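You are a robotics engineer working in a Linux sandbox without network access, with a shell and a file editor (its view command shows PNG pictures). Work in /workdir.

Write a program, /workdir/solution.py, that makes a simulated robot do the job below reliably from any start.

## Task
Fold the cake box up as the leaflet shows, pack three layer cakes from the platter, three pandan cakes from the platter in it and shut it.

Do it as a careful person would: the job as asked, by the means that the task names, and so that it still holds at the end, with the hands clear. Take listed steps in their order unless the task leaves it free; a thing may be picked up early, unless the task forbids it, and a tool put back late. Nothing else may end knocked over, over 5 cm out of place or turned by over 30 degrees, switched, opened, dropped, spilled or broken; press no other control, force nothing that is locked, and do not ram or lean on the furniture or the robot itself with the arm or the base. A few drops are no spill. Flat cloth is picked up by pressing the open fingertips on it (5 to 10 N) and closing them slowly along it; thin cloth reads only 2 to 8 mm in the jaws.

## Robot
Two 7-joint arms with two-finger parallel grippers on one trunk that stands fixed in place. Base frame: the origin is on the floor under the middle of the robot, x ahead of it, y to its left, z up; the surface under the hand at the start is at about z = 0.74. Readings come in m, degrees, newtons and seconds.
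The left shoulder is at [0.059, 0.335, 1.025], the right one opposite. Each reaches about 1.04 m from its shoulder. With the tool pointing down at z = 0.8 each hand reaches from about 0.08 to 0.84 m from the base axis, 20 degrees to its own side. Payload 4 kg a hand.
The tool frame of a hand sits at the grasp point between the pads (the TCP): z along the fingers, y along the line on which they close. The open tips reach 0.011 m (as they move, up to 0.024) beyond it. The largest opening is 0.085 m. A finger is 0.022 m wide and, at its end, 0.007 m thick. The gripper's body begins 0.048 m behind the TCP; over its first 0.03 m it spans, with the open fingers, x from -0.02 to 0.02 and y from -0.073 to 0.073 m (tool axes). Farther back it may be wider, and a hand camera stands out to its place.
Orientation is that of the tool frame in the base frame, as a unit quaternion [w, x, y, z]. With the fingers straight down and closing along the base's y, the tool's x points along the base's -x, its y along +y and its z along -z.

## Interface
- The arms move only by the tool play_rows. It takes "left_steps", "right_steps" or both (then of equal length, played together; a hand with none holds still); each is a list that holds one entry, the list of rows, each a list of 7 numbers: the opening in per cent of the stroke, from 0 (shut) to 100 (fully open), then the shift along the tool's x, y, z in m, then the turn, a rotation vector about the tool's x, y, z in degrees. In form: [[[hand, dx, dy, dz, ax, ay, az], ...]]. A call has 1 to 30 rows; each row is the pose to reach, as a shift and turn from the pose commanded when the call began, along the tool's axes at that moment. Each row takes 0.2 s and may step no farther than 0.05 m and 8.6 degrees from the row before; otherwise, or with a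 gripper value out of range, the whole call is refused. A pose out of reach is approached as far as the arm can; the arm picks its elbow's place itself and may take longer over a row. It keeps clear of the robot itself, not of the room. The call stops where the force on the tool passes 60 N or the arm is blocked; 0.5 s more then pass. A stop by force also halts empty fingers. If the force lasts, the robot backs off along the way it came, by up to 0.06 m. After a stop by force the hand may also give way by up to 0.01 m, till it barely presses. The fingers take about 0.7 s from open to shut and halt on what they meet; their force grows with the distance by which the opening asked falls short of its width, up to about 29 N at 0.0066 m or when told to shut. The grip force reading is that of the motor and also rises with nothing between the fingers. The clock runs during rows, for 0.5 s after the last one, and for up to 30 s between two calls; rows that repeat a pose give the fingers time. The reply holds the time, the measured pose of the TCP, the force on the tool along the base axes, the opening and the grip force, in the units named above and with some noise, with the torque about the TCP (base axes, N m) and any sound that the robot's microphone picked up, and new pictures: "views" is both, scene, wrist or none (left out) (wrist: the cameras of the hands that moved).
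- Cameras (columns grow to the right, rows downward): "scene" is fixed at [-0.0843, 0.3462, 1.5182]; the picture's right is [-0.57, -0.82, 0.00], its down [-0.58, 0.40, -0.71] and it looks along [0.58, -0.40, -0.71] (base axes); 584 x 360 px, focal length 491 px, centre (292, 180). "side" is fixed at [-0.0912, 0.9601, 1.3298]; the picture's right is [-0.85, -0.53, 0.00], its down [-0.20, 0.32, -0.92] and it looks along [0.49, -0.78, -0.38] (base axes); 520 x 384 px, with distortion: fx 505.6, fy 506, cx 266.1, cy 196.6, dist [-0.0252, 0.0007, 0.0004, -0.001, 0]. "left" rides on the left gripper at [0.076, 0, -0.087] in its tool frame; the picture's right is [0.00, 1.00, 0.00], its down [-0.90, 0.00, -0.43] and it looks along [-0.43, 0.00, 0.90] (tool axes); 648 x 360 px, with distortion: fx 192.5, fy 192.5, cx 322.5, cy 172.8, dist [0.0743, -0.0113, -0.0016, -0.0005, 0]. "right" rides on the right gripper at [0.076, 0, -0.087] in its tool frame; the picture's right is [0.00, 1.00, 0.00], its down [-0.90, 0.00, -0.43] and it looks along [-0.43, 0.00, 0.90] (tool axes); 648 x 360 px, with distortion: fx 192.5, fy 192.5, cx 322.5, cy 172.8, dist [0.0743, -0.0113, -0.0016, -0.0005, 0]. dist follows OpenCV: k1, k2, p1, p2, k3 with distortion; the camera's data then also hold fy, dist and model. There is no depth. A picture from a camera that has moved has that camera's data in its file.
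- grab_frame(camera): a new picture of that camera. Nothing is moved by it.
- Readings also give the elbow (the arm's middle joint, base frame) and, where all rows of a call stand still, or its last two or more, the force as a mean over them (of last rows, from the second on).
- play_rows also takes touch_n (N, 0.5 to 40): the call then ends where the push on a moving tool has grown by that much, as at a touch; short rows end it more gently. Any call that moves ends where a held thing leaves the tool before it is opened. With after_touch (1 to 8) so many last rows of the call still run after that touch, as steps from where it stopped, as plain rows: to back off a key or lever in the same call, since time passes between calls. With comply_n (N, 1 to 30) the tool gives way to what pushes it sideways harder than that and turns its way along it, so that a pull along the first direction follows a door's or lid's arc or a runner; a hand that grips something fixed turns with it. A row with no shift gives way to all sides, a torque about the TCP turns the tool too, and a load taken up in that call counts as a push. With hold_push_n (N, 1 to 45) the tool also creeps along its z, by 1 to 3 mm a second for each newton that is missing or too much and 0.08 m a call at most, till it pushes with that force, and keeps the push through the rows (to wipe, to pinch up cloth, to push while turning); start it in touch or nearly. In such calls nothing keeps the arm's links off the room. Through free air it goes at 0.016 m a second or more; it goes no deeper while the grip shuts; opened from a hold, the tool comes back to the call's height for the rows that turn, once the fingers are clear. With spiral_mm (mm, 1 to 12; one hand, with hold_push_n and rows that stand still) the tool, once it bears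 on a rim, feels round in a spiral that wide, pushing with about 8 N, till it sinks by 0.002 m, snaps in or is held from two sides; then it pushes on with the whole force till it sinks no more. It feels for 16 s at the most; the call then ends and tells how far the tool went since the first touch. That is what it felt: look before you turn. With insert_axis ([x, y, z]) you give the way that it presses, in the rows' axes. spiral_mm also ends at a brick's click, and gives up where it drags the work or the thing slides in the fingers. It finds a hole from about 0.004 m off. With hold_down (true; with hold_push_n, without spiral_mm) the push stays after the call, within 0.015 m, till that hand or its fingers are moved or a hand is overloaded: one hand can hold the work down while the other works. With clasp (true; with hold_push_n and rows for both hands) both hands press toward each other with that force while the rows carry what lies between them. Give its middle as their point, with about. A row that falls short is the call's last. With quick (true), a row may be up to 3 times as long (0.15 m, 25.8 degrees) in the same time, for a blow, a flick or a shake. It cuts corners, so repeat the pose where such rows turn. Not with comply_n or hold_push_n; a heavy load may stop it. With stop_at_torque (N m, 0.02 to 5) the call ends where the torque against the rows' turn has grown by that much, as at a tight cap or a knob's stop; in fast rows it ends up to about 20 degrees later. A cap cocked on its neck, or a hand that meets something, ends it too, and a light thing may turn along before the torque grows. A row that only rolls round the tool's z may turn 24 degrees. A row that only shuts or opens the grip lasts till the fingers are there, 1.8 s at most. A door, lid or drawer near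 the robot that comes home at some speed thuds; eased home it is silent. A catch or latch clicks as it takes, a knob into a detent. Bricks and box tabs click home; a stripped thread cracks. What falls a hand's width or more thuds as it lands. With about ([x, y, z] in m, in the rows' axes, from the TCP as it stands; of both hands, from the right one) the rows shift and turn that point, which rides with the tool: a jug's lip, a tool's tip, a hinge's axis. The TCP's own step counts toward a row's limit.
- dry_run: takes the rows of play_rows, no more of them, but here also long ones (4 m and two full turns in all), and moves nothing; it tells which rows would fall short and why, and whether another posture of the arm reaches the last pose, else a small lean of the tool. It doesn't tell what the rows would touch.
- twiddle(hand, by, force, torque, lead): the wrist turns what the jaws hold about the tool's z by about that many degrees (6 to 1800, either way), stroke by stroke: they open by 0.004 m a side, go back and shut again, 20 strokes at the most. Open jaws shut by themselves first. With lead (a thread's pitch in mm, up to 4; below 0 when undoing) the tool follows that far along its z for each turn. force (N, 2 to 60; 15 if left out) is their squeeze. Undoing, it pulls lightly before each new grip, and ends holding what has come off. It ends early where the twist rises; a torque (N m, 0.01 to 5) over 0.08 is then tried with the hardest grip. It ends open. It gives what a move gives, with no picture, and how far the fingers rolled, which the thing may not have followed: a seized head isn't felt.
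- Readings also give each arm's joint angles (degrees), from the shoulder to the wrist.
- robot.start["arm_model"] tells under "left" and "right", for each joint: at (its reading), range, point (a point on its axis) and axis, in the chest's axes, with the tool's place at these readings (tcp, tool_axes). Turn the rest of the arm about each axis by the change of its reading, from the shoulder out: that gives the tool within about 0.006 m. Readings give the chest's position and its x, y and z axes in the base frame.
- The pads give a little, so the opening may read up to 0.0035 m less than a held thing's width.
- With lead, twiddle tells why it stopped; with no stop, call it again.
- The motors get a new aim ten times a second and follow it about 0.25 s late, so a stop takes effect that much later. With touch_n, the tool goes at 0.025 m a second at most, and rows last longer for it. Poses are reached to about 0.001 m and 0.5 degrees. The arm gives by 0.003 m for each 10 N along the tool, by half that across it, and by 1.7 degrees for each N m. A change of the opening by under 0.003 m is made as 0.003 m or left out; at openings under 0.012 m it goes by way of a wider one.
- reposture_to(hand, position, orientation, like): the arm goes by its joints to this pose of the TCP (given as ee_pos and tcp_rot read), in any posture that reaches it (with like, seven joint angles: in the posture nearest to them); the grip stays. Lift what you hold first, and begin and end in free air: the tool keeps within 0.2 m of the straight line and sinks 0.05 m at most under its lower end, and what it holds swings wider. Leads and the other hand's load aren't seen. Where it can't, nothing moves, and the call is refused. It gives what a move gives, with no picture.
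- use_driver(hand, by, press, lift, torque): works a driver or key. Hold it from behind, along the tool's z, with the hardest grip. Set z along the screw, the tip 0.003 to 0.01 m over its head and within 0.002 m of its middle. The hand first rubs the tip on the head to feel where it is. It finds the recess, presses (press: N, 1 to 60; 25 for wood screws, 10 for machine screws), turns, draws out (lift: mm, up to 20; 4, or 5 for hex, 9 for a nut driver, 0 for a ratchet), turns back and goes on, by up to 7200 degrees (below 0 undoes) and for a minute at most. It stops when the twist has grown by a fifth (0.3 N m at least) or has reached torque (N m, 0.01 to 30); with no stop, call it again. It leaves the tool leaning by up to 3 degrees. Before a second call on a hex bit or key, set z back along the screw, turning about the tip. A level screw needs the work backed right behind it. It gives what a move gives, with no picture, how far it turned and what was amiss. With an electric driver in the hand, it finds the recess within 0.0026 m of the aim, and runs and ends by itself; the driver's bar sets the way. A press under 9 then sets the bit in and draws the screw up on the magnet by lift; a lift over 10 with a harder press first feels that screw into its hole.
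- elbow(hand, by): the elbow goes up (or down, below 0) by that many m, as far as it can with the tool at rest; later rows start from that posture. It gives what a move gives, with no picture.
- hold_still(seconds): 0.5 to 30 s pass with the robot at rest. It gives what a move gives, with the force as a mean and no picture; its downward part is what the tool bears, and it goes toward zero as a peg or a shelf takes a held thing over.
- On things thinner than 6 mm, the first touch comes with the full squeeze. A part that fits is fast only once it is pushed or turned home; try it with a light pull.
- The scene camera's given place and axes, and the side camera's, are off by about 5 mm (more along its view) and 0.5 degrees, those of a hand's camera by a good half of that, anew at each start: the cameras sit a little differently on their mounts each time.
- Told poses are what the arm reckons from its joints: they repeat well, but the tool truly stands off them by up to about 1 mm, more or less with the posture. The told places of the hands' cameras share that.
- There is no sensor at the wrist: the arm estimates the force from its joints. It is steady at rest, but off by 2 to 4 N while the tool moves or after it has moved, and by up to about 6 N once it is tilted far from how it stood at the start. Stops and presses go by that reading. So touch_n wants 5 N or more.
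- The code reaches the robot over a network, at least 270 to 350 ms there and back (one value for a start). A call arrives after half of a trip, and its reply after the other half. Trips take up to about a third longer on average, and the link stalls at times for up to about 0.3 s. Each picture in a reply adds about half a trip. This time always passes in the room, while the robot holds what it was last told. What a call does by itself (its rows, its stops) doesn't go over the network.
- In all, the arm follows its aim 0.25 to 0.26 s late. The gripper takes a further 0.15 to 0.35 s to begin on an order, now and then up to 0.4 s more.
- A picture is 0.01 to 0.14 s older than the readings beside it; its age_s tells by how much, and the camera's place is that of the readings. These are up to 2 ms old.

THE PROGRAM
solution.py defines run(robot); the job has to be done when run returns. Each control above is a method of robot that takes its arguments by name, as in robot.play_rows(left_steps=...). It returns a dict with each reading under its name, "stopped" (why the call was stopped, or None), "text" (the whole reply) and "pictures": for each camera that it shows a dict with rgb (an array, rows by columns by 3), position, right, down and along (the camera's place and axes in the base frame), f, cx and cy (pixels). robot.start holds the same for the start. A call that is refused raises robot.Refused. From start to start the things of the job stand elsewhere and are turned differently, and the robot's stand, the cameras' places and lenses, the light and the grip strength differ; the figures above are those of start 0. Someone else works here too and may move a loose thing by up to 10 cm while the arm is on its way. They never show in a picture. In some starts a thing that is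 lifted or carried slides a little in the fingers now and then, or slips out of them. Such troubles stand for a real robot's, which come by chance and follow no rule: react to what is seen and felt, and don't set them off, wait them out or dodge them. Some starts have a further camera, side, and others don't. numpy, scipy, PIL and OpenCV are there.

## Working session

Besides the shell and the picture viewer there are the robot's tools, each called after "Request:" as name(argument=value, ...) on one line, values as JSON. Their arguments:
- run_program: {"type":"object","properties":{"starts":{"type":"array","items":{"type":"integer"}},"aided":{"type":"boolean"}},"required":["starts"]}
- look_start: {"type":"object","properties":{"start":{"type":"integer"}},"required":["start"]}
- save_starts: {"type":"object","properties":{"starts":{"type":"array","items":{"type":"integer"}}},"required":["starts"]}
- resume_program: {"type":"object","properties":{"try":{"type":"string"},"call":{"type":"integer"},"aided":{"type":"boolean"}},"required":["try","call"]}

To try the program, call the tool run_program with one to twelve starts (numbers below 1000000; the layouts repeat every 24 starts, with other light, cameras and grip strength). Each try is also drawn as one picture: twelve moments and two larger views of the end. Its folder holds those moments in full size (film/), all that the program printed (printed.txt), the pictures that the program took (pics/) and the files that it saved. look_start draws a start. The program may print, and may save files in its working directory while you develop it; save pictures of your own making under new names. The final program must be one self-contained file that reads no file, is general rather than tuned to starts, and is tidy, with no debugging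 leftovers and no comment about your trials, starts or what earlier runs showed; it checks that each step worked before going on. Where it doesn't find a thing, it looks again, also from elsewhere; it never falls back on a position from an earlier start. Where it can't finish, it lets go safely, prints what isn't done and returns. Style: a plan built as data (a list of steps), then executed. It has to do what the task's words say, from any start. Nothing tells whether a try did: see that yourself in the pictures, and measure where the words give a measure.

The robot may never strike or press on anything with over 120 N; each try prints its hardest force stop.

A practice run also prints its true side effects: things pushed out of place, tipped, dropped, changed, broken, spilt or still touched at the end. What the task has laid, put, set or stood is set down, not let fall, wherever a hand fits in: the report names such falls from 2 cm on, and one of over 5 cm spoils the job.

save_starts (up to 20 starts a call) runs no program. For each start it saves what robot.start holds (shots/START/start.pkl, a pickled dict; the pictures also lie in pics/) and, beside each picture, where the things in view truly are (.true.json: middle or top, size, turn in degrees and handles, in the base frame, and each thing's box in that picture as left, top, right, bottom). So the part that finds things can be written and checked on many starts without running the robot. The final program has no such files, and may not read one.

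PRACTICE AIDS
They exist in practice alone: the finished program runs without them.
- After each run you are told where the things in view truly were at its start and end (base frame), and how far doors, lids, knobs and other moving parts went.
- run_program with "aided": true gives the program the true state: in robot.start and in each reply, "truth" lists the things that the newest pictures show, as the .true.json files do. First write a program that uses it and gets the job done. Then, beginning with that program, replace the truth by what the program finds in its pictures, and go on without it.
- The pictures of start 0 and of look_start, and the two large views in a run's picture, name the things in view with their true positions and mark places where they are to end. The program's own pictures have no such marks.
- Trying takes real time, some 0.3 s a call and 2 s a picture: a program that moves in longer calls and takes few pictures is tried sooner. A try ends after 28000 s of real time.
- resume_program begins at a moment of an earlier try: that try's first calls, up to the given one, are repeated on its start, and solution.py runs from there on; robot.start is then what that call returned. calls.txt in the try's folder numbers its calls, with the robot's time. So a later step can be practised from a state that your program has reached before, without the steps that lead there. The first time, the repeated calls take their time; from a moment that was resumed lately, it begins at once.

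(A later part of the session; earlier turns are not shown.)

```bash
cd /workdir; cat src/c_steps.py
```

```text
# ---------------------------------------------------------------- working on the box

FLAT_PLACE = (0.435, -0.16)
NEAR_WING_X, LID_WORK_X = 0.478, 0.44
CARRYING_HEIGHT = 74
FIRM_GRIP, LEAST_GRIP = 1.4, 0.55
CAKE_SIZE = {'layer': (42, 30), 'pandan': (40, 40)}

Seat = namedtuple('Seat', 'kind x y turn')
SEATS = [Seat('layer', -52, 2, 0), Seat('layer', 0, 2, 0), Seat('layer', 52, 2, 0),
         Seat('pandan', -31, 44, 90), Seat('pandan', 31, 44, 90), Seat('pandan', 0, -39, 90)]

Edge = namedtuple('Edge', 'panel hinge out length hand cam force hold fold_hold fold_to')
RIGHT_SIDE = Edge('right side', (91.5, -20), (1, 0), 49, 'left', (1, 0), 19, (0, -20), (-40, -20), 165)
LEFT_SIDE = Edge('left side', (-91.5, -20), (-1, 0), 49, 'right', (-1, 0), 19, (5, -20), (45, -20), 165)
INNER_WALL = Edge('inner wall', (0, -129), (0, -1), 49, 'left', (0, 1), 15, (0, 15), None, None)
FRONT_WALL = Edge('front wall', (0, -76.5), (0, -1), 57.5, 'left', (0, 1), 18, (0, 15), None, None)
RIGHT_WING = Edge('right wing', (87.3, 201), (1, 0), 41.2, 'right', (-1, 0), 18, (-22, 182), (-66, 168), 172)
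LEFT_WING = Edge('left wing', (-87.3, 201), (-1, 0), 41.2, 'right', (-1, 0), 18, (12, 182), (50, 172), 172)
FLAP = Edge('flap', (0, 268), (0, 1), 39, 'right', (0, 1), 23, (0, 160), (0, 155), 130)


def other(hand):
    return HANDS[1 - HANDS.index(hand)]


def holding(box, hand, at, z=3, force=0, along=(0, 0), lean=28):
    """Shut fingers that press the card on the table, the hand leaning toward its own arm."""
    end = 1 if hand == 'right' else -1
    short = max(0, stretch(hand, box.pose((*at, 3), (0, end * lean))) - 0.705) * 1000
    tilt = np.clip((short - 24) / 3, 0, 16), end * (lean + min(short / 4, 6))
    return box.poke((*at, z), (0, 0, -1), tilt, (0, 1), (*along, -force))


def pinching(box, z, width, x=0):
    """The left hand astride the finished front wall."""
    return box.pose((x, -73, z), (x / 4, 0), (1, 0), width)


def slide_blank(job, attempt):
    """Drag the flat blank under both hands to where both arms can work on it."""
    arms, goal = job.arms, job.flat_place()
    flat = job.angles['front wall'] + job.angles['inner wall'] < 12

    def fingers(box, z, force=0):
        return dict(left=box.pose((0, -105, z), (0, -12), (1, 0), push=(0, 0, -force)) if flat
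                    else floor_hold(box, 'left', z + 4, force),
                    right=box.pose((0, 160, z), (0, 12), (-1, 0), push=(0, 0, -force)))
    box = job.approach(lambda box: fingers(box, 65))
    arms.go(feel=True, **fingers(box, 10))
    arms.go(step=4, **fingers(box, 4, 10))
    arms.go(step=20, spin=4, **fingers(goal, 4, 10))
    arms.go(**fingers(goal, 30))
    job.box = goal


def edge_pose(box, edge, reach, z, force=0, down=0, lean=0):
    """The flank of the open fingers at reach from a panel's crease, pushing toward it."""
    out = np.array(edge.out, float)
    return box.pose((*(edge.hinge + out * reach), z), out * lean, edge.cam, 38, (-11 * np.sign(out @ edge.cam), 0),
                    (*(-out * force), -down))


def edge_arc(box, edge, angle, force, below):
    """The same, on the free edge of a panel that stands at angle."""
    return edge_pose(box, edge, edge.length * cos(angle) - force / 20, edge.length * sin(angle) - below, force)


def raise_edge(edge, job, attempt):
    """Start the fold of a flat panel: one hand holds the blank, the other pushes the cut edge up."""
    arms, hand, holder = job.arms, edge.hand, other(edge.hand)
    length, force = edge.length, edge.force + 3 * attempt
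    box = job.approach(lambda box: {hand: edge_pose(box, edge, length + 8, 65), holder: holding(box, holder, edge.hold, 65)})
    arms.go(feel=True, **{hand: edge_pose(box, edge, length + 8, 10), holder: holding(box, holder, edge.hold, 10)})
    arms.go(step=4, **{hand: edge_pose(box, edge, length + 8, -1), holder: holding(box, holder, edge.hold)})
    grip = arms.tip(holder)
    arms.go(step=5, **{holder: holding(box, holder, edge.hold, force=20)})
    try:
        arms.bear(holder, np.array([0, 0, -42.0]), keep=True)
    except Trouble:
        arms.go(step=5, **{holder: holding(box, holder, edge.hold, force=42)})

    def moved():
        return Frame(*(box.origin + arms.tip(holder) - grip)[:2], box.yaw)
    arms.go(step=4, **{hand: [edge_pose(moved(), edge, length, -1), edge_arc(moved(), edge, 0, force, 1)]})
    arms.bear(hand, box.R @ [*(-force * np.array(edge.out)), 0], rise=18)
    arms.go(step=5, **{hand: [edge_arc(moved(), edge, 15, 4, 1), edge_pose(moved(), edge, length + 10, 10)]})
    arms.settle(hand)
    at = moved()
    arms.go(step=4, **{hand: [edge_pose(at, edge, length + 10, -1), edge_pose(at, edge, length, -1),
                              edge_arc(at, edge, 8, force - 2, 6), edge_arc(at, edge, 25, force - 2, 6),
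                              edge_arc(at, edge, 40, force * 0.6, 7), edge_arc(at, edge, 55, force * 0.45, 8)]})
    arms.go(step=10, **{hand: edge_pose(at, edge, length + 6, 25)})
    job.box = moved()
    arms.go(step=10, **{holder: holding(job.box, holder, edge.hold, 15)})
    arms.settle(holder)


def fold_edge(edge, job, attempt):
    """Fold a raised panel far over, so that it springs back to about a right angle."""
    arms, hand, holder = job.arms, edge.hand, other(edge.hand)
    box = job.approach(lambda box: {hand: edge_pose(box, edge, edge.length + 6, 65),
                                    holder: holding(box, holder, edge.fold_hold, 65)})
    radius = edge.length - 10

    def hold(force=0):
        return holding(box, holder, edge.fold_hold, force=28, along=np.array(edge.out) * force)

    def over(angle, down=0):
        return edge_pose(box, edge, radius * cos(angle) + 1.5 * sin(angle), 1.5 + radius * sin(angle) - 1.5 * cos(angle),
                         6 * sin(angle), down, np.clip((angle - 90) / 3, 0, 12) * (angle < 145))
    arms.go(feel=True, **{hand: edge_pose(box, edge, edge.length + 6, 10), holder: holding(box, holder, edge.fold_hold, 10)})
    arms.go(step=5, **{hand: edge_arc(box, edge, 20, 0, 10), holder: hold()})
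    arms.go(step=6, **{hand: [edge_arc(box, edge, 40, 6, 10), edge_arc(box, edge, 55, 8, 10), edge_arc(box, edge, 75, 6, 10),
                              over(90), over(105), over(118), over(min(edge.fold_to, 135))], holder: hold(3)})
    if edge.fold_to > 135:
        arms.go(step=5, **{hand: [over(150), over(162)] + [over(edge.fold_to, 14)] * 3, holder: hold()})
    arms.go(step=12, **{hand: [over(a) for a in (150, 120, 100) if a < edge.fold_to]
                        + [edge_pose(box, edge, 22, edge.length - 8)]})
    arms.go(step=10, **{holder: holding(box, holder, edge.fold_hold, 10)})


def floor_hold(box, hand, z=7.4, force=0):
    """Both open fingers on the floor, the hand leaning toward its own arm."""
    end = 1 if hand == 'right' else -1
    return box.pose((0, end * 23, z), (0, end * 25), (0, 1), 60, push=(0, 0, -force))


def fold_ear(side, end, job, attempt):
    """Sweep an ear round with one finger, then squeeze it flat against its side wall."""
    arms, hand = job.arms, 'right' if end > 0 else 'left'
    holder = other(hand)

    def finger(box, x, y, z, width):
        return box.pose((side * (x + width / 2), end * y, z), (-side * np.clip((x - 105) / 5, 0, 7), end * 15), (0, -end), width)

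    def sweeping(angle):
        normal = np.array([cos(angle), sin(angle)])
        x, y = np.array([94 - 36 * sin(angle), 73 + 36 * cos(angle)]) + normal * (1.5 + np.abs(normal) @ [6, 10])
        return finger(box, x + 6, y - 4, 20, np.clip(angle * 0.8, 0, 55))
    box = job.approach(lambda box: {hand: finger(box, 143, 78, 68, 0), holder: floor_hold(box, holder, 75)})
    arms.go(feel=True, **{hand: finger(box, 143, 78, 20, 0), holder: floor_hold(box, holder, 15)})
    arms.go(step=4, **{holder: floor_hold(box, holder, force=24)})
    arms.go(step=8, **{hand: [sweeping(a) for a in (-40, -20, 0, 20, 40, 60, 80, 100, 120, 135)]})
    arms.go(step=8, **{hand: [finger(box, 70, 38, 20, 35)] * 2 + [finger(box, 75, 36, 20, 22)] * 2
                       + [finger(box, 80, 36, 20, 13)] * 3})
    arms.go(step=12, **{hand: [finger(box, 72, 36, 20, 24)] * 2 + [finger(box, 60, 36, 20, 36)] * 2
                        + [finger(box, 44, 36, 20, 50)] * 3 + [finger(box, 44, 40, 45, 50), finger(box, 50, 50, 75, 55)]})
    arms.go(step=8, **{holder: floor_hold(box, holder, 15)})


def roll_front(job, attempt):
    """Crease the wall top by laying the inner wall over flat on the front wall."""
    arms = job.arms

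    def behind(box, y, z, force=0):
        return box.poke((55, y, z), (0, 1, 0), (6, -16), (1, 0), (0, force, 0))

    def rolling(angle, radius, force):
        normal = np.array([0, sin(angle), cos(angle)])
        spot = np.array([55, -125.5, 1.5]) + 7 * np.array([0, -cos(angle * 0.4), sin(angle * 0.4)]) \
            + radius * np.array([0, -cos(angle), sin(angle)]) - 1.5 * normal
        return box.poke(spot, normal, (6, -16), (1, 0), normal * force)

    def wall_hold(box, z=3, force=0):
        return holding(box, 'right', (-5, -92), z, force, lean=12)
    box = job.approach(lambda box: dict(left=behind(box, -186, 65), right=wall_hold(box, 65)))
    arms.go(feel=True, left=behind(box, -186, 10), right=wall_hold(box, 10))
    arms.go(step=5, right=wall_hold(box, force=30))
    arms.go(step=6, left=[behind(box, -168, 12, 4), behind(box, -160, 20, 7), rolling(70, 30, 7), rolling(85, 32, 6),
                          rolling(100, 32, 6)])
    arms.go(step=12, left=behind(box, -165, 30))
    arms.go(step=20, right=[wall_hold(box, 10), wall_hold(box, 60), floor_hold(box, 'right', 60), floor_hold(box, 'right', 15)])
    arms.go(step=5, right=floor_hold(box, 'right', force=30))
    arms.go(step=6, left=[rolling(85, 36, 3), rolling(105, 32, 6), rolling(125, 29, 6), rolling(145, 27, 7),
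                          rolling(165, 26, 8)] + [rolling(184, 26, 16)] * 3)
    arms.go(step=12, left=[rolling(150, 30, 0), rolling(110, 34, 0), behind(box, -150, 35)])
    arms.go(step=8, right=floor_hold(box, 'right', 15))


def lock_front(job, attempt):
    """Turn the inner wall down between the jaws and press its tabs into their slots."""
    arms = job.arms

    def jaws(box, y, z, width, lean=0, force=0):
        return box.pose((40, y, z), (12, -lean), (1, 0), width, (0, width / 2), (0, force, 0))

    def top(z, force=0, lean=3):
        return box.pose((-60, -71, z), (-18, lean), (0, 1), push=(0, 0, -force))

    def hold(box, z, force=0):
        return box.pose((-15, 32, z), (-8, 22), (0, 1), push=(0, 0, -force))

    def behind(box, angle, back=0, force=0):
        return jaws(box, -78 - 56 * cos(angle) - back, max(8, 56 * sin(angle) - 8 - max(0, angle - 40) / 2), 85, 0, force)

    def astride(width):
        return [jaws(box, -73.5 - width / 2, 20, width)] * 4
    start = min(job.angles['front wall'], 60)
    box = job.approach(lambda box: dict(left=raised(behind(box, start, 13), 70), right=hold(box, 70)))
    arms.go(feel=True, left=behind(box, start, 13), right=hold(box, 15))
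    arms.go(step=5, right=hold(box, 8, 30))
    arms.go(step=6, left=[behind(box, a, 0, 4) for a in np.linspace(start, 65, 4)]
            + [jaws(box, -88, 38, 75, 10, 3), jaws(box, -79, 41, 72, 28, 4)])
    arms.go(left=[jaws(box, -79, 41, w, 28, 4) for w in (66, 60, 54, 48, 44, 44)])
    arms.go(step=4, spin=4, left=[jaws(box, -79, 38, 42, 14, 4), jaws(box, -79, 34, 40, 0, 4), jaws(box, -79, 29, 35, 0, 4),
                                  jaws(box, -79, 24, 29, 0, 4), jaws(box, -79, 21, 23, 0, 3), jaws(box, -78.5, 20, 18, 0, 2)])
    arms.go(left=[jaws(box, -76, 20, 10)] * 2 + astride(0))
    arms.go(step=25, right=[hold(box, 15), hold(box, 75), top(75), top(64)])
    arms.clicks = 0
    arms.go(step=5, right=top(55, 38))
    for width in (13, 0, 13, 0, 13):
        if arms.clicks < 2 or width:
            arms.go(left=astride(width))
        if arms.clicks >= 2 and width:
            break
    arms.go(step=5, spin=4, right=[top(56, 5), top(54, 10, 16)] + [top(50, 42, 16)] * 3)
    arms.go(left=astride(36))
    arms.go(step=10, right=top(65, 0, 16))


def slide_tray(x, job, attempt):
    """Carry the tray along the table by its front wall, to x and up to the platter."""
    arms, goal = job.arms, job.tray_place(x)
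    box = job.approach(lambda box: dict(left=pinching(box, 70, 45)))
    job.pinch(pinching(box, 22, 45))
    arms.go(step=15, spin=3, left=pinching(goal, 22, 0))
    arms.go(left=[pinching(goal, 22, 36)] * 4)
    job.box = goal


def lid_point(wall, lid, along, flap=0, down=0):
    """A point (y, z) on the outside of the lid or its flap, and the outward normal there."""
    slope = wall + lid
    normal = np.array([sin(slope + flap), -cos(slope + flap)])
    point = np.array([76.5 + 48.8 * cos(wall) + along * cos(slope) + down * cos(slope + flap),
                      1.5 + 48.8 * sin(wall) + along * sin(slope) + down * sin(slope + flap)])
    return point + 1.5 * normal, normal


def lift_lid(job, attempt):
    """Tip the tray so that a finger gets under the lid, and fold the back wall up."""
    arms = job.arms

    def tipped(angle, width=0):
        pose, Q, pivot = pinching(box, 22, width, 30), turn(box.R[:, 0], angle), box.point((0, -78, 0))
        return Pose(pivot + Q @ (pose.p - pivot), Q @ pose.R, width)

    def under(box, wall, lid, lean, force=0, back=0):
        end, normal = lid_point(wall, lid, 144.2)
        way = np.array([sin(lean), cos(lean)] if wall + lid + lean < 90 else [cos(wall + lid), sin(wall + lid)])
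        y, z = end - 16 * way
        return box.pose((-30, y + back, z), (0, lean), (0, 1), 0, (-11, 0), (0, *(-force * normal)))
    box = job.approach(lambda box: dict(left=pinching(box, 70, 45, 30), right=raised(under(box, 11, 0, 35, back=40), 50)))
    job.pinch(pinching(box, 22, 45, 30))
    arms.go(spin=3, left=tipped(14), right=under(box, 11, 0, 35, back=40))
    arms.go(step=15, right=under(box, 11, 0, 35))
    arms.go(spin=3, left=tipped(0))
    arms.go(step=15, right=[under(box, *a, 1.5) for a in ((20, 2, 35), (30, 4, 35), (42, 6, 35), (55, 8, 35), (68, 10, 28),
                                                          (80, 12, 20), (90, 14, 14))])
    arms.go(step=20, right=[under(box, *a) for a in ((75, 10, 20), (60, 8, 25), (45, 5, 25), (30, 0, 25))]
            + [under(box, 30, 0, 20, back=45), raised(under(box, 30, 0, 10, back=45), 110)])
    arms.go(left=[pinching(box, 22, 36, 30)] * 4)


def cake_grip(at, z, width):
    """The left hand over a place, its jaws closing along the place's y."""
    return at.pose((0, 0, z), width=width)


def grip_place(cake, others):
    """The cake's place, turned so that the wrist is at ease and the fingers have room."""
    at, width = cake.at, CAKE_SIZE[cake.kind][1]
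    ease = np.degrees(np.arctan2(at.y - SHOULDER['left'][1], at.x - SHOULDER['left'][0])) - 80
    places = [Frame(at.x, at.y, ease + wrap(at.yaw + a - ease, 180)) for a in range(0, 180, 180 if cake.kind == 'layer' else 15)]

    def room(place):
        fingers = place.point([(x, s * (width / 2 + y), 0) for x in (-11, 0, 11) for y in (7, 20) for s in (1, -1)])
        return min(8, np.linalg.norm(fingers[:, None, :2] - others[None, :, :2], axis=2).min() * 1000)
    return max(places, key=lambda place: room(place) - abs(place.yaw - ease) / 100)


def grasp(arms, at, z, width):
    """Close the jaws by small steps till they hold the cake lightly, and return that opening."""
    for grip in width - np.arange(4, 9):
        pose = cake_grip(at, z, grip)
        arms.go(left=[pose._replace(width=grip + gap) for gap in (7, 3.5, 0)])
        if arms.grip('left') > FIRM_GRIP:
            return grip
    raise Trouble('no cake is felt between the jaws')


def pack_cake(seat, job, attempt):
    """Take a cake with a light grip and set it down at its seat in the box."""
    arms, width = job.arms, CAKE_SIZE[seat.kind][1]
    cake = job.loose_cake(seat.kind)
    for _ in range(4):
        at = grip_place(cake, job.obstacles(cake))
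        arms.travel(left=cake_grip(at, 100, width + 14))
        arms.go(left=cake_grip(at, 62 if job.in_box(cake) else 45, width + 14))
        before, cake = cake, job.cake_near(cake)
        if cake.at.off(before.at)[0] < 8:
            break
    at, z = grip_place(cake, job.obstacles(cake)), cake.foot + 9
    goal = Frame(*job.box.point((seat.x, seat.y, 0))[:2], job.box.yaw + seat.turn)
    arms.go(left=cake_grip(at, 62 if job.in_box(cake) else 45, width + 14))
    arms.go(feel=True, left=cake_grip(at, z, width - 4)._replace(width=width + 14))
    grip = grasp(arms, at, z, width)

    def set_down(place, z):
        arms.go(step=15, left=cake_grip(place, z, grip))
        arms.go(left=cake_grip(place, z, grip)._replace(width=width + 5))
        arms.go(step=20, left=cake_grip(place, CARRYING_HEIGHT, width + 5))
    try:
        arms.go(step=20, left=cake_grip(at, CARRYING_HEIGHT, grip))
        job.check_cake_held()
        arms.go(step=35, left=cake_grip(goal, CARRYING_HEIGHT, grip))
        job.check_box(['left'])
        job.check_cake_held()
    except Trouble:
        arms.go(step=35, left=cake_grip(at, CARRYING_HEIGHT, grip))
        set_down(at, z if job.cake_held() else z + 16)
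        raise
    set_down(goal, 12.5)


def backing(box, y, z, lean=40):
    """The left hand's open fingers outside the front wall."""
    return box.pose((0, y, z), (0, -lean), (0, 1), 60, (11, 0))


def pressing(box, slope, lean, width=60, down=2, forward=0):
    """One finger of the right hand on the sloping lid, the other behind the back wall."""
    return box.pose((0, 21, 52 + 55.5 * np.tan(np.radians(slope))), (0, lean), (-1, 0), width, (0, -width / 2),
                    (0, -forward, -down))


def on_lid(box, z, force=0):
    """The left hand's open fingers on the front of the lid."""
    return box.pose((0, -52, z), (0, -15), (0, 1), 60, (-11, 0), (0, 0, -force))


def swing_lid(job):
    """Swing the lid over until its flap is about to meet the front wall."""
    arms = job.arms

    def swinging(box, wall, lid, along, lean, back=0):
        (y, z), normal = lid_point(wall, lid, along)
        return box.poke((0, y + back, z), (0, *-normal), (0, lean), (-1, 0), (0, *(-1.5 * normal)))

    def behind(box, back, up):
        pose = pressing(box, 25, 40)
        return pose._replace(p=pose.p + box.R @ (0, back, up) / 1000)
    creased = job.angles['lid'] > 25
    box = job.approach(lambda box: dict(
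        left=backing(box, -100, 90), right=behind(box, 135, 130) if creased else raised(swinging(box, 30, 0, 134, 25, 45), 110)))
    if creased:
        arms.go(step=25, left=[backing(box, -100, 42), backing(box, -79, 42)], right=behind(box, 135, 5))
        arms.go(step=8, right=[behind(box, 20, 12), behind(box, 3, 12), behind(box, 0, 0)])
        return box
    arms.go(step=25, left=[backing(box, -100, 42), backing(box, -79, 42)],
            right=[swinging(box, 30, 0, 134, 25, 45), swinging(box, 30, 0, 134, 28, 10)])
    arms.go(step=12, right=[swinging(box, *a) for a in ((36, 0, 134, 30), (50, 4, 133, 30), (65, 9, 131, 28), (80, 12, 126, 25),
                                                        (89, 16, 118, 22), (90, 30, 104, 20), (90, 42, 90, 20),
                                                        (90, 54, 76, 20), (90, 65, 62, 20))])
    arms.go(right=[pressing(box, 25, 20, w) for w in (0, 13, 26, 38, 50, 60, 60)])
    return box


def tuck_lid(job, attempt):
    """The right hand brings the lid down while the left hand tucks the flap in behind the front wall."""
    arms = job.arms
    box = swing_lid(job)

    def tucking(slope, flap, down=26, force=6, out=0):
        point, normal = lid_point(88, 92 - slope, 142.7, flap, down)
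        return box.pose((0, *(point + normal * out)), (0, -10), (0, 1), 60, (11, 0), (0, *(-normal * force)))
    arms.go(step=20, right=pressing(box, 25, 35),
            left=[backing(box, -100, 50), backing(box, -100, 95, 25), tucking(25, 75, 26, 0, 15)])
    arms.go(step=5, left=tucking(25, 75, 26, 0))
    course = ((24, 85, 26), (22, 95, 26), (20, 104, 26), (16, 103, 26), (13, 100, 24))
    arms.go(step=4, left=[tucking(*a) for a in course], right=[pressing(box, a[0], 35, down=3, forward=4) for a in course])
    arms.go(step=5, left=backing(box, -90, 62, 10), right=pressing(box, 8, 35, down=4))
    arms.go(step=4, right=pressing(box, 1, 35, down=6))
    arms.go(step=15, left=[backing(box, -90, 80, 10), on_lid(box, 80), on_lid(box, 64)])
    arms.go(step=4, left=[on_lid(box, 47.5, 3)] * 2)
    arms.go(step=10, right=box.pose((0, 28, 70), (0, 35), (-1, 0), 60, (0, -30)))
    arms.go(step=10, left=on_lid(box, 70))


def press_lid(job, attempt):
    """Press the tucked lid down till it is level with the walls."""
    box = job.approach(lambda box: dict(left=on_lid(box, 110)))
    job.arms.go(step=6, left=[on_lid(box, 47.5 - attempt, 3)] * 3)
    job.arms.go(step=10, left=on_lid(box, 70))
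```

```bash
cd /workdir; cat src/d_plan.py src/b_truth.py src/z_dev.py; cat mk.sh
```

```text
# ---------------------------------------------------------------- the job

class Job:
    """What is known of the things on the table, and the moves that all steps share."""

    def __init__(self, robot):
        self.arms = Arms(robot)
        self.eyes = Eyes(self.arms)
        self.box = None
        self.angles = {}
        self.platter = None
        self.cakes = []

    def clear_y(self, x, half_width):
        """The least y of the platter within a strip of the table."""
        rim = self.platter[np.abs(self.platter[:, 0] - x) < half_width]
        return rim[:, 1].min() if len(rim) else np.inf

    def flat_place(self):
        x, y = FLAT_PLACE
        return Frame(x, min(y, self.clear_y(x, 0.05) - 0.228, self.clear_y(x, 0.16) - 0.2), 180)

    def tray_place(self, x):
        return Frame(x, min(0.0, self.clear_y(x, 0.11) - 0.093), 180)

    def let_go(self):
        """Open the jaws that hold card."""
        for hand, aim in self.arms.aim.items():
            width = self.arms.measured(hand).width
            if width > 2.5 and self.arms.grip(hand) > 8:
                self.arms.go(**{hand: aim._replace(width=min(width + 25, STROKE))})

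    def lift_hands(self):
        self.arms.go(**{h: raised(aim, max(0, 130 - (aim.p[2] - TABLE) * 1000)) for h, aim in self.arms.aim.items()})

    def park(self):
        """Lift both hands off the work and take them to where they see the whole box."""
        arms = self.arms
        self.lift_hands()
        arms.travel(left=within_reach('left', self.box.pose((25, -150, 235), cam=(1, 0))),
                    right=within_reach('right', self.box.pose((-25, 185, 235), cam=(-1, 0))))
        arms.tidy_elbows()
        arms.settle(*filter(arms.astray, HANDS))

    def look(self):
        self.park()
        self.box, self.angles = self.eyes.box(self.box, self.angles)
        self.cakes = self.eyes.cakes(self)

    def approach(self, poses):
        """Take the hands to poses(box) and return the box once it is seen to lie there still."""
        goals = poses(self.box)
        self.arms.travel(**goals)
        self.check_box(goals)
        return self.box

    def check_box(self, hands):
        if self.eyes.glance(self.box, hands).off(self.box)[0] > 6:
            raise Trouble('the box has been moved')

    def in_box(self, cake):
        x, y, _ = self.box.local(cake.at.origin)
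        return abs(x) < 90 and abs(y) < 76

    def seated(self, cake):
        x, y, _ = self.box.local(cake.at.origin)
        return any(seat.kind == cake.kind and np.hypot(x - seat.x, y - seat.y) < 12 for seat in SEATS)

    def loose_cake(self, kind):
        """The next cake to pack: one that lies astray in the box, else the nearest one."""
        loose = [c for c in self.cakes if c.kind == kind and not self.seated(c)]
        if not loose:
            raise Trouble(f'no {kind} cake is in sight')
        return min(loose, key=lambda c: c.at.off(self.box)[0])

    def cake_near(self, cake):
        """The same cake in a new picture."""
        self.cakes = self.eyes.cakes(self, fresh=True)
        loose = [c for c in self.cakes if c.kind == cake.kind and not self.seated(c)]
        if not loose:
            raise Trouble(f'the {cake.kind} cake is gone')
        return min(loose, key=lambda c: c.at.off(cake.at)[0])

    def obstacles(self, cake):
        """Points on the outlines of the tray and of all other cakes."""
        angles = np.arange(0, 360, 4)
        ring = np.stack([cos(angles), sin(angles), 0 * angles], 1)
        square = ring / np.abs(ring).max(1, keepdims=True)
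        return np.vstack([self.box.point(square * (90, 70, 0))]
                         + [c.at.point((square if c.kind == 'layer' else ring) * (*CAKE_SIZE[c.kind], 0) / 2)
                            for c in self.cakes if c is not cake])

    def cake_held(self):
        if self.arms.grip('left') < LEAST_GRIP:
            self.arms.go(left=self.arms.aim['left'])
        return self.arms.grip('left') >= LEAST_GRIP

    def check_cake_held(self):
        if not self.cake_held():
            raise Trouble('the cake has left the jaws')

    def pinch(self, pose):
        """Shut the left hand on the finished front wall."""
        self.arms.go(feel=True, left=pose)
        self.arms.go(left=[pose._replace(width=0)] * 4)
        if not 7 < self.arms.measured('left').width < 12.5:
            self.arms.go(left=[pose] * 4)
            raise Trouble('the front wall is not between the jaws')


def lies_at(place, slack, job):
    distance, angle = job.box.off(place(job))
    return distance < 9 * slack and angle < 3 * slack


def stands(panel, least, job):
    return job.angles[panel] >= least


def front_locked(job):
    return job.angles['front wall'] > 84 and job.angles['inner wall'] > 168


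def taken(seat, job):
    return any(c.kind == seat.kind and np.hypot(*(job.box.local(c.at.origin)[:2] - (seat.x, seat.y))) < 12 for c in job.cakes)


def lid_down(least, job):
    return job.angles['back wall'] > 80 and job.angles['back wall'] + job.angles['lid'] > least


# A step is worked at till done(job) holds; what it needs is restored before each attempt.
Step = namedtuple('Step', 'name act done tries needs', defaults=(3, None))


def blank_step(slack=1):
    return Step('lay the blank ready', slide_blank, partial(lies_at, Job.flat_place, slack), 5)


def tray_step(x, slack=1):
    return Step('move the tray', partial(slide_tray, x), partial(lies_at, lambda job: job.tray_place(x), slack))


def raise_step(edge, least):
    return Step(f'raise the {edge.panel}', partial(raise_edge, edge), partial(stands, edge.panel, least), 4)


def fold_step(edge, least):
    return Step(f'fold the {edge.panel}', partial(fold_edge, edge), partial(stands, edge.panel, least))


def ear_step(side, end):
    panel = f"{'right' if side > 0 else 'left'} {'back' if end > 0 else 'front'} ear"
    return Step(f'fold the {panel} in', partial(fold_ear, side, end), partial(stands, panel, 78))


def cake_step(number, seat):
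    return Step(f'pack {seat.kind} cake {number}', partial(pack_cake, seat), partial(taken, seat), 5)


def stage(placing, *steps):
    """Steps for which the box is first put in a place, and put back if it strays far from it."""
    return [placing(slack=1)] + [step._replace(needs=placing(slack=4)) for step in steps]


TUCK_STEP = Step('swing the lid over and tuck its flap in', tuck_lid, partial(lid_down, 165))
PLAN = [
    *stage(blank_step,
           raise_step(RIGHT_SIDE, 18), fold_step(RIGHT_SIDE, 78),
           raise_step(LEFT_SIDE, 18), fold_step(LEFT_SIDE, 78),
           ear_step(1, 1), ear_step(-1, 1), ear_step(1, -1), ear_step(-1, -1),
           raise_step(INNER_WALL, 15),
           Step('roll the wall top', roll_front, partial(stands, 'inner wall', 75)),
           raise_step(FRONT_WALL, 17),
           Step('lock the front wall', lock_front, front_locked)),
    *stage(partial(tray_step, NEAR_WING_X),
           raise_step(RIGHT_WING, 18), fold_step(RIGHT_WING, 87)),
    *stage(partial(tray_step, LID_WORK_X),
           raise_step(LEFT_WING, 18), fold_step(LEFT_WING, 87),
           raise_step(FLAP, 18), fold_step(FLAP, 55),
           Step('lift the lid', lift_lid, partial(stands, 'back wall', 28)),
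           *[cake_step(n % 3 + 1, seat) for n, seat in enumerate(SEATS)],
           TUCK_STEP),
    Step('press the lid home', press_lid, partial(lid_down, 177), needs=TUCK_STEP),
]


def carry_out(step, job):
    """Work at a step until it is seen to be done."""
    for attempt in range(step.tries):
        if step.done(job):
            return True
        if step.needs and not carry_out(step.needs, job):
            return False
        try:
            step.act(job, attempt)
        except Trouble as trouble:
            print(f'{step.name}: {trouble}')
            job.let_go()
        job.look()
    return step.done(job)


def run(robot):
    job, left = Job(robot), list(PLAN)
    try:
        job.eyes.survey(job)
        job.look()
        while left and carry_out(left[0], job):
            left.pop(0)
    except Trouble as trouble:
        print(trouble)
        with suppress(Trouble):
            job.let_go()
            job.lift_hands()
    if left:
        print('Not done:', '; '.join(step.name for step in left))

NAMES={'right lid wing':'right wing','left lid wing':'left wing','lid flap':'flap'}
class Eyes:
    def __init__(s,arms): s.arms=arms; s.T={}
    def grab(s):
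        pics={}
        for h in HANDS:
            r=s.arms.robot.grab_frame(camera=h); pics[h]=r['pictures'][h]; s.take(r); s.last=r
        return pics
    def take(s,r):
        for t in r.get('truth') or []: s.T[NAMES.get(t['name'][9:],t['name'][9:]) if 'now' in t else t['name']]=t
    def survey(s,job):
        s.take(s.arms.robot.start)
        L,R=Frame(0.45,0.17,180).pose((0,0,300)),Frame(0.45,-0.2,180).pose((0,0,300))
        s.arms.unwind('right',R); s.arms.unwind('left',L); s.arms.go(left=L,right=R); s.grab()
        C=np.array([t['centre'][:2] for t in s.last['truth']+s.arms.robot.start['truth'] if t['name'].endswith(' cake')]); C=np.unique(C.round(3),axis=0); u=np.linalg.svd(C-C.mean(0))[2][0]
        t=s.T.get('platter') or dict(centre=C.mean(0),yaw=np.degrees(np.arctan2(u[1],u[0]))-90); F=Frame(*t['centre'][:2],t['yaw']); k=np.linspace(-1,1,40)
        job.platter=np.array([F.point((75*a,120*b,0)) for u in k for a,b in((u,1),(u,-1),(1,u),(-1,u))])
        job.box,job.angles=s.state()
        if not FROM: s.arms.travel(left=within_reach('left',job.box.pose((0,-150,235),cam=(0,1))),right=job.box.pose((0,200,235),cam=(0,-1))); s.grab()
    def state(s):
        b=s.T['cake box']; A={n:0. for n in SHORT}; A.update({n:SPY.T[k] for n,k in SHORT.items() if k in SPY.T}); A['inner wall']+=A['wall top']
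        F=Frame(*b['centre'][:2],b['yaw'])
        if 'lid' in s.T:
            y,z=F.local(s.T['lid']['centre'])[1:]; w=np.arange(0,100,0.5); l=s.T['lid']['now']
            A['back wall']=w[np.argmin(np.hypot(76.5+48.8*cos(w)+71*cos(w+l)-y,1.5+48.8*sin(w)+71*sin(w+l)-z))]
        return F,A
    def cakes(s,job,fresh=False):
        if fresh: s.last=s.arms.robot.grab_frame(camera='left')
        return [Cake(t['name'][:-5],Frame(*t['centre'][:2],t['yaw']),(t['foot_top_z'][0]-TABLE)*1000) for t in s.last['truth'] if t['name'].endswith(' cake')]
    def glance(s,box,hands):
        for h in hands: s.take(s.arms.robot.grab_frame(camera=h))
        return s.state()[0]
    def box(s,box,angles):
        s.pics=s.grab(); return s.state()

# ======== development only
import sys,pickle,os
SHORT={'front wall':'FW','wall top':'TOP','inner wall':'IW','right side':'RS','left side':'LS','right front ear':'RFE','left front ear':'LFE','right back ear':'RBE','left back ear':'LBE','back wall':'BW','lid':'LID','right wing':'RW','left wing':'LW','flap':'FL'}
_N={'right lid wing':'right wing','left lid wing':'left wing','lid flap':'flap'}
class Spy:
    def __init__(s,robot):
        s.r=robot; s.start=robot.start; s.Refused=getattr(robot,'Refused',Exception); s.n=0; s.A={}; s.job=None; s.f=open('log.txt','w'); s.T={}; s.pics=[]; s.step=''; s.P={}
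        if 'arm_model' not in s.start: s.start=dict(s.start,arm_model=MODEL0)
    def say(s,*a): print(*a,file=s.f,flush=True)
    def __getattr__(s,name):
        def call(**k):
            r=getattr(s.r,name)(**k); s.n+=1
            fr=sys._getframe(1)
            while fr.f_back and isinstance(fr.f_locals.get('self'),Arms): fr=fr.f_back
            A={}
            for t in r.get('truth') or []:
                if 'now' in t: A[SHORT[_N.get(t['name'][9:],t['name'][9:])]]=t['now']
                if t['name']=='cake box': s.T['box']=t
            for i,t in enumerate(t for t in r.get('truth') or [] if 'now' not in t and 'inside' not in t['name'] and t['name']!='cake box'):
                old=s.P.setdefault(t['name'],[]); c=np.array(t['centre'])
                if old and len(old)>=(3 if t['name'].endswith(' cake') else 1) and min(np.linalg.norm(c-o) for o in old)>0.006:
                    if 'lid' not in s.step.replace('lift the lid','') and not(t['name'].endswith(' cake') and fr.f_code.co_name in('pack_cake','glance','grasp','set_down') and np.linalg.norm(c-r.get('left_ee_pos',c))<0.04): s.say(s.n,'MOVED',t['name'],c,'tilt',t['tilt'])
                if not old or min(np.linalg.norm(c-o) for o in old)>0.006: old.append(c)
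            ch=' '.join(f'{n}={v:.0f}' for n,v in A.items() if abs(v-s.A.get(n,0))>1.2); s.A.update({n:v for n,v in A.items() if abs(v-s.A.get(n,0))>1.2}); s.T.update(A)
            B=s.job.box if s.job and s.job.box else Frame(0,0,0); b=s.T.get('box'); o=''
            if b and name!='grab_frame': o='(%.0f %.0f %.0f %.0f t%d)'%(*B.local(b['centre']),wrap(b['yaw']-B.yaw),b['tilt'])
            F=' '.join(h[0]+','.join('%.0f'%v for v in np.array(r[h+'_wrist_force'])@B.R) for h in HANDS if h+'_wrist_force' in r and np.linalg.norm(r[h+'_wrist_force'])>4.5)
            for t in r.get('truth') or []:
                if t['name'].endswith(' cake') and fr.f_code.co_name in('pack_cake','grasp','set_down') and np.hypot(*(np.array(t['centre'])-r['left_ee_pos'])[:2])<0.025: F+=' cake%s t%d'%(np.round((np.array(t['centre'])-r['left_ee_pos'])*1000),t['tilt'])
            if fr.f_code.co_name in('pack_cake','grasp','set_down'): F+=' w%.1f g%.1f'%(r['left_width']*1000,r['left_gripper_force'])
            snd=[l for l in r['text'].split('\n') if 'heard' in l or 'short' in l]
            if name!='grab_frame':
                pickle.dump((s.n,{k:v for k,v in r.items() if k!='pictures'}),open('log.pkl','ab'))
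                if fr.f_code.co_name not in('park','lift_hands') or ch or F or snd or r['stopped'] or name!='play_rows': s.say(s.n,f'{fr.f_code.co_name}:{fr.f_lineno}'+('' if name=='play_rows' else ' '+name),ch,o,F,*snd,r['stopped'] or '')
            else:
                cam=k['camera']; p=dict(r['pictures'][cam]); p['rgb']=cv2.imencode('.png',p['rgb'])[1]
                pickle.dump(dict(n=s.n,cam=cam,pic=p,step=getattr(s,'step',''),who=fr.f_code.co_name,truth=r.get('truth'),all=dict(s.T),aim=dict((h,tuple(a)) for h,a in s.job.arms.aim.items())),open('views.pkl','ab'))
                if ch: s.say(s.n,'  ',ch)
            return r
        return call
_run=run; _carry=carry_out; _Job=Job; SPY=None
class Job(_Job):
    def __init__(s,robot): _Job.__init__(s,robot); SPY.job=s
def carry_out(step,job):
    if step not in PLAN and step.done(job): return True
    SPY.step=step.name; SPY.say('##',step.name)
    def act(job,attempt,f=step.act): SPY.say(SPY.n,'TRY',attempt); return f(job,attempt)
    ok=_carry(step._replace(act=act),job); SPY.say('   ->',ok,'%.3f %.3f %.1f'%(job.box.x,job.box.y,job.box.yaw%360),' '.join(f'{SHORT[n]}={v:.0f}' for n,v in job.angles.items() if abs(v)>2),'elb',np.round(job.arms.reply['right_elbow'],2)); return ok
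def run(robot):
    global SPY,PLAN
    SPY=Spy(robot); names=[s.name for s in PLAN]
    PLAN=PLAN[names.index(FROM) if FROM else 0:names.index(UPTO)+1 if UPTO else None]
    try: _run(SPY)
    except Trouble as e: print('TROUBLE',e)
MODEL0={'left': {'at': [-5.81, 19.54, -24.33, 84.35, 8.13, 77.94, 160.97], 'range': [[-175.0, 175.0], [-126.0, 126.0], [-175.0, 175.0], [2.0, 145.0], [-175.0, 175.0], [-117.0, 117.0], [-175.0, 175.0]], 'point': [[0.06, 0.33, -0.1284], [0.0595, 0.3353, 0.0], [0.1288, 0.3488, 0.1983], [0.197, 0.3499, 0.3974], [0.3878, 0.2776, 0.3544], [0.4856, 0.2437, 0.3321], [0.4853, 0.2437, 0.1646]], 'axis': [[0.0, 0.0, -1.0], [-0.1012, 0.9949, 0.0], [0.3328, 0.0339, 0.9424], [0.2941, 0.9458, -0.1378], [0.9244, -0.3181, -0.2106], [0.3255, 0.9455, 0.0004], [-0.0014, 0.001, -1.0]], 'slides': [False, False, False, False, False, False, False], 'tcp': [0.4851, 0.2438, 0.0226], 'tool_axes': [[-1.0, -0.0006, 0.0014], [-0.0006, 1.0, 0.001], [-0.0014, 0.001, -1.0]]}, 'right': {'at': [-1.26, 19.53, -39.86, 81.61, 12.49, 83.22, 141.71], 'range': [[-175.0, 175.0], [-126.0, 126.0], [-175.0, 175.0], [2.0, 145.0], [-175.0, 175.0], [-117.0, 117.0], [-175.0, 175.0]], 'point': [[0.06, -0.33, -0.1284], [0.0599, -0.3354, 0.0], [0.1301, -0.3433, 0.1983], [0.1966, -0.3399, 0.3979], [0.3551, -0.2063, 0.375], [0.4374, -0.1408, 0.3627], [0.4376, -0.1405, 0.1953]], 'axis': [[0.0, 0.0, 1.0], [0.022, 0.9998, 0.0], [-0.3342, 0.0074, -0.9425], [-0.587, 0.7807, 0.2143], [-0.7783, -0.6171, 0.1163], [-0.6213, 0.7836, -0.0005], [-0.0017, -0.0006, 1.0]], 'slides': [False, False, False, False, False, False, False], 'tcp': [0.4378, -0.1404, 0.0532], 'tool_axes': [[-1.0, -0.0021, -0.0017], [-0.0021, 1.0, 0.0006], [0.0017, 0.0006, -1.0]]}}
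#!/bin/bash
# usage: mk.sh eyes FROM UPTO
cd /workdir; cat src/a_base.py src/b_$1.py src/c_steps.py src/d_plan.py src/z_dev.py > solution.py; echo "FROM='$2'; UPTO='$3'" >> solution.py
```

```bash
cd /workdir; tail -n 60 solution.py | cut -c1-260; cat /tmp/g.py; ls runs | tail -30; python3 /tmp/g.py 59 | head -60
```

```text
import json
def run(robot):
    out={}; z=[1]
    def go(ws,move=0):
        z[0]*=-1; n=len(ws)
        return robot.play_rows(left_steps=[[[w/0.85,0,0,z[0]*move*(i+1)/n,0,0,0] for i,w in enumerate(ws)]])
    styles={'only':([28],0),'moving':([28],0.002),'ramp':([40,36,32,28],0.008)}
    for k in range(50):
        for name,(ws,move) in styles.items():
            r=go([44,44,44],-move if 0 else move); t=r['clock']; rec=[]
            r=go(ws,move)
            for i in range(4):
                rec.append([round(r['clock']-t,2),round(r['left_width']*1000,1),r['left_gripper_force'],(r.get('stopped') or '')[:60]])
                if i<3: r=robot.dry_run(left_steps=[[[33,0,0,0,0,0,0]]])
                if 'left_width' not in r: r=robot.hold_still(seconds=0.5)
            out.setdefault(name,[]).append(rec)
    json.dump(out,open('g.json','w'))
import json,glob,sys,numpy as np
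for R in sorted(glob.glob(f'runs/{sys.argv[1]}_*')):
    print(R)
    for k,d,v in json.load(open(R+'/g.json')):
        v=np.array(v,float); print(f'  {k} {d} w {v[:,3].mean():.1f}±{v[:,3].std():.2f} g {v[:,4].mean():.2f}±{v[:,4].std():.2f} first/last6 {v[:6,4].mean():.1f} {v[-6:,4].mean():.1f} min {v[:,[2,4]].min():.1f} max {v[:,[2,4]].max():.1f} stops {v[:,5].sum():.0f}',[(i,*r[1:5].round(1).tolist()) for i,r in enumerate(v) if r[5] or r[2]>4.3 or abs(r[1]-r[3])>0.5][:3])
054_start0
055_start0
055_start21
055_start8
056_start12
056_start17
056_start18
056_start2
056_start21
056_start3
056_start5
056_start8
057_start1
057_start12
057_start13
057_start14
057_start19
057_start2
057_start21
057_start3
057_start4
057_start7
058_start1
058_start21
059_start1
059_start21
059_start3
059_start4
060_start1
060_start3
```

```bash
cd /workdir; python3 /tmp/g.py 059 | cut -c1-250; ls runs/059_start4; cat runs/059_start4/solution.py 2>/dev/null | tail -40 | cut -c1-240; ls /tmp/*.py
```

```text
runs/059_start1
  layer 1.8 w 28.2±0.36 g 0.89±1.02 first/last6 2.0 0.1 min 0.0 max 3.5 stops 1 [(11, 28.1, 0.1, 28.1, 0.2)]
  layer 2.4 w 27.5±0.56 g 2.58±0.75 first/last6 2.5 2.7 min 0.7 max 4.0 stops 0 [(7, 26.7, 3.0, 27.3, 3.5), (15, 27.5, 2.3, 28.1, 2.2), (19, 27.5, 2.2, 28.1, 2.0)]
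  layer 3.0 w 27.2±0.38 g 1.24±1.63 first/last6 3.5 0.1 min 0.0 max 4.4 stops 1 [(8, 27.3, 0.0, 27.3, 0.1)]
  pandan 1.8 w 37.2±0.58 g 2.03±0.62 first/last6 1.8 2.1 min 0.6 max 3.1 stops 1 [(13, 38.0, 0.6, 38.3, 1.0)]
  pandan 2.4 w 37.1±0.57 g 1.59±0.53 first/last6 1.9 1.6 min 0.8 max 26.7 stops 0 [(3, 34.8, 26.7, 38.0, 1.1)]
  pandan 3.0 w 36.7±0.18 g 0.16±0.18 first/last6 0.4 0.1 min 0.0 max 23.9 stops 0 [(0, 32.5, 23.9, 36.5, 0.4)]
runs/059_start21
  layer 1.8 w 28.0±0.36 g 0.75±0.79 first/last6 1.6 0.1 min 0.0 max 2.5 stops 1 [(10, 27.6, 0.1, 28.1, 0.9)]
  layer 2.4 w 27.6±0.44 g 0.96±0.91 first/last6 2.1 0.1 min 0.0 max 2.9 stops 1 [(10, 27.6, 0.0, 27.6, 1.2)]
  layer 3.0 w 27.4±0.24 g 2.10±0.38 first/last6 2.1 2.1 min 1.2 max 2.9 stops 0 []
  pandan 1.8 w 37.6±0.51 g 1.00±0.56 first/last6 1.3 0.4 min 0.0 max 2.7 stops 2 [(13, 38.0, 0.1, 38.0, 0.2), (17, 37.3, 0.0, 37.5, 0.7)]
  pandan 2.4 w 37.4±0.15 g 1.23±0.28 first/last6 1.3 1.2 min 0.1 max 17.6 stops 2 [(4, 37.5, 1.5, 37.5, 1.1), (8, 36.8, 17.6, 37.5, 1.2), (12, 40.0, 0.1, 37.5, 0.9)]
  pandan 3.0 w 36.0±0.55 g 2.33±4.27 first/last6 4.8 1.2 min 0.5 max 22.7 stops 1 [(0, 36.8, 0.6, 36.8, 0.9), (3, 35.7, 9.4, 34.5, 22.7)]
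runs/059_start3
  layer 1.8 w 27.8±0.47 g 1.50±0.96 first/last6 2.0 0.6 min 0.0 max 3.7 stops 1 [(20, 27.9, 0.0, 27.9, 0.1)]
  layer 2.4 w 27.8±0.21 g 0.58±0.79 first/last6 1.6 0.0 min 0.0 max 2.7 stops 1 [(8, 27.9, 0.1, 27.9, 0.0)]
  layer 3.0 w 27.2±0.38 g 1.84±1.21 first/last6 2.2 0.2 min 0.0 max 19.4 stops 3 [(2, 27.5, 2.7, 27.3, 2.2), (9, 27.5, 2.5, 27.3, 2.2), (14, 27.5, 2.6, 27.3, 1.9)]
  pandan 1.8 w 37.9±0.24 g 0.37±0.24 first/last6 0.4 0.4 min 0.0 max 18.9 stops 0 [(1, 33.6, 18.9, 38.0, 0.3)]
  pandan 2.4 w 37.2±0.50 g 0.30±0.38 first/last6 0.5 0.1 min 0.0 max 2.2 stops 1 [(11, 27.3, 0.0, 36.3, 0.2)]
  pandan 3.0 w 36.3±0.67 g 0.45±0.40 first/last6 0.7 0.4 min 0.0 max 2.7 stops 2 [(4, 46.0, 0.0, 36.3, 0.1), (11, 34.4, 0.6, 37.2, 0.2), (18, 31.5, 0.1, 36.7, 0.5)]
runs/059_start4
  layer 1.8 w 28.4±0.45 g 0.88±0.78 first/last6 1.6 0.1 min 0.0 max 2.6 stops 1 [(7, 27.6, 0.1, 27.9, 0.5), (8, 28.5, 0.9, 27.9, 1.6)]
  layer 2.4 w 27.8±0.42 g 2.06±1.14 first/last6 2.7 1.1 min 0.0 max 4.3 stops 1 [(18, 26.7, 3.7, 27.3, 3.5), (20, 27.3, 0.0, 27.6, 0.9)]
  layer 3.0 w 27.2±0.37 g 3.02±0.63 first/last6 3.1 2.8 min 0.1 max 4.3 stops 1 [(23, 26.7, 0.1, 27.3, 0.9)]
  pandan 1.8 w 38.3±0.25 g 0.92±0.45 first/last6 1.2 0.8 min 0.0 max 22.4 stops 14 [(0, 38.4, 0.3, 38.4, 1.1), (1, 38.4, 0.9, 38.4, 0.8), (4, 38.4, 0.6, 38.4, 0.9)]
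  pandan 2.4 w 36.9±0.82 g 1.16±1.06 first/last6 1.8 1.3 min 0.0 max 5.1 stops 0 [(0, 36.3, 4.5, 36.3, 5.1), (16, 33.9, 0.4, 37.2, 0.5)]
  pandan 3.0 w 36.6±0.47 g 1.58±0.93 first/last6 2.5 0.8 min 0.2 max 25.5 stops 6 [(3, 36.3, 0.5, 36.3, 1.4), (6, 37.2, 4.0, 36.3, 1.4), (8, 36.3, 0.7, 36.9, 0.6)]
calls.txt
film
film.png
g.json
log.pkl
log.txt
pics
printed.txt
solution.py
views.pkl
                if fr.f_code.co_name not in('park','lift_hands') or ch or F or snd or r['stopped'] or name!='play_rows': s.say(s.n,f'{fr.f_code.co_name}:{fr.f_lineno}'+('' if name=='play_rows' else ' '+name),ch,o,F,*snd,r['stopped'] or '')
            else:
                cam=k['camera']; p=dict(r['pictures'][cam]); p['rgb']=cv2.imencode('.png',p['rgb'])[1]
                pickle.dump(dict(n=s.n,cam=cam,pic=p,step=getattr(s,'step',''),who=fr.f_code.co_name,truth=r.get('truth'),all=dict(s.T),aim=dict((h,tuple(a)) for h,a in s.job.arms.aim.items())),open('views.pkl','ab'))
                if ch: s.say(s.n,'  ',ch)
            return r
        return call
_run=run; _carry=carry_out; _Job=Job; SPY=None
class Job(_Job):
    def __init__(s,robot): _Job.__init__(s,robot); SPY.job=s
def carry_out(step,job):
    if step not in PLAN and step.done(job): return True
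    SPY.step=step.name; SPY.say('##',step.name)
    def act(job,attempt,f=step.act): SPY.say(SPY.n,'TRY',attempt); return f(job,attempt)
    ok=_carry(step._replace(act=act),job); SPY.say('   ->',ok,'%.3f %.3f %.1f'%(job.box.x,job.box.y,job.box.yaw%360),' '.join(f'{SHORT[n]}={v:.0f}' for n,v in job.angles.items() if abs(v)>2),'elb',np.round(job.arms.reply['right_elbow'],2));
def run(robot):
    global SPY,PLAN
    SPY=Spy(robot); names=[s.name for s in PLAN]
    PLAN=PLAN[names.index(FROM) if FROM else 0:names.index(UPTO)+1 if UPTO else None]
    try: _run(SPY)
    except Trouble as e: print('TROUBLE',e)
MODEL0={'left': {'at': [-5.81, 19.54, -24.33, 84.35, 8.13, 77.94, 160.97], 'range': [[-175.0, 175.0], [-126.0, 126.0], [-175.0, 175.0], [2.0, 145.0], [-175.0, 175.0], [-117.0, 117.0], [-175.0, 175.0]], 'point': [[0.06, 0.33, -0.1284], [0.05
FROM=''; UPTO=''
import json
def run(robot):
    global SPY
    SPY=Spy(robot); job=Job(SPY); job.eyes.survey(job); job.look(); arms=job.arms; out=[]
    for kind in('layer','pandan'):
        for cake,d in zip([c for c in job.cakes if c.kind==kind],(1.8,2.4,3.0)):
            width=CAKE_SIZE[kind][1]; W={'layer':30,'pandan':39.4}[kind]; rec=[]
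            at=grip_place(cake,job.obstacles(cake))
            arms.travel(left=cake_grip(at,100,width+14)); P=cake_grip(at,13,width-3)
            arms.go(step=20,left=P._replace(width=width+14))
            for k in range(24):
                e=arms.measured('left').width-width-14
                r=robot.play_rows(left_steps=[[[(W-d-e)/0.85,0,0,0,0,0,0]]]); r2=robot.hold_still(seconds=0.5)
                rec.append([round(e,1),r['left_width']*1000,r['left_gripper_force'],r2['left_width']*1000,r2['left_gripper_force'],bool(r['stopped'])])
                arms.go(left=P._replace(width=width+14))
            arms.go(left=cake_grip(at,100,width+14)); out.append([kind,d,rec])
    json.dump(out,open('g.json','w'))
/tmp/dr.py
/tmp/g.py
/tmp/g2.py
/tmp/k.py
/tmp/sl.py
/tmp/t.py
/tmp/vw.py
```

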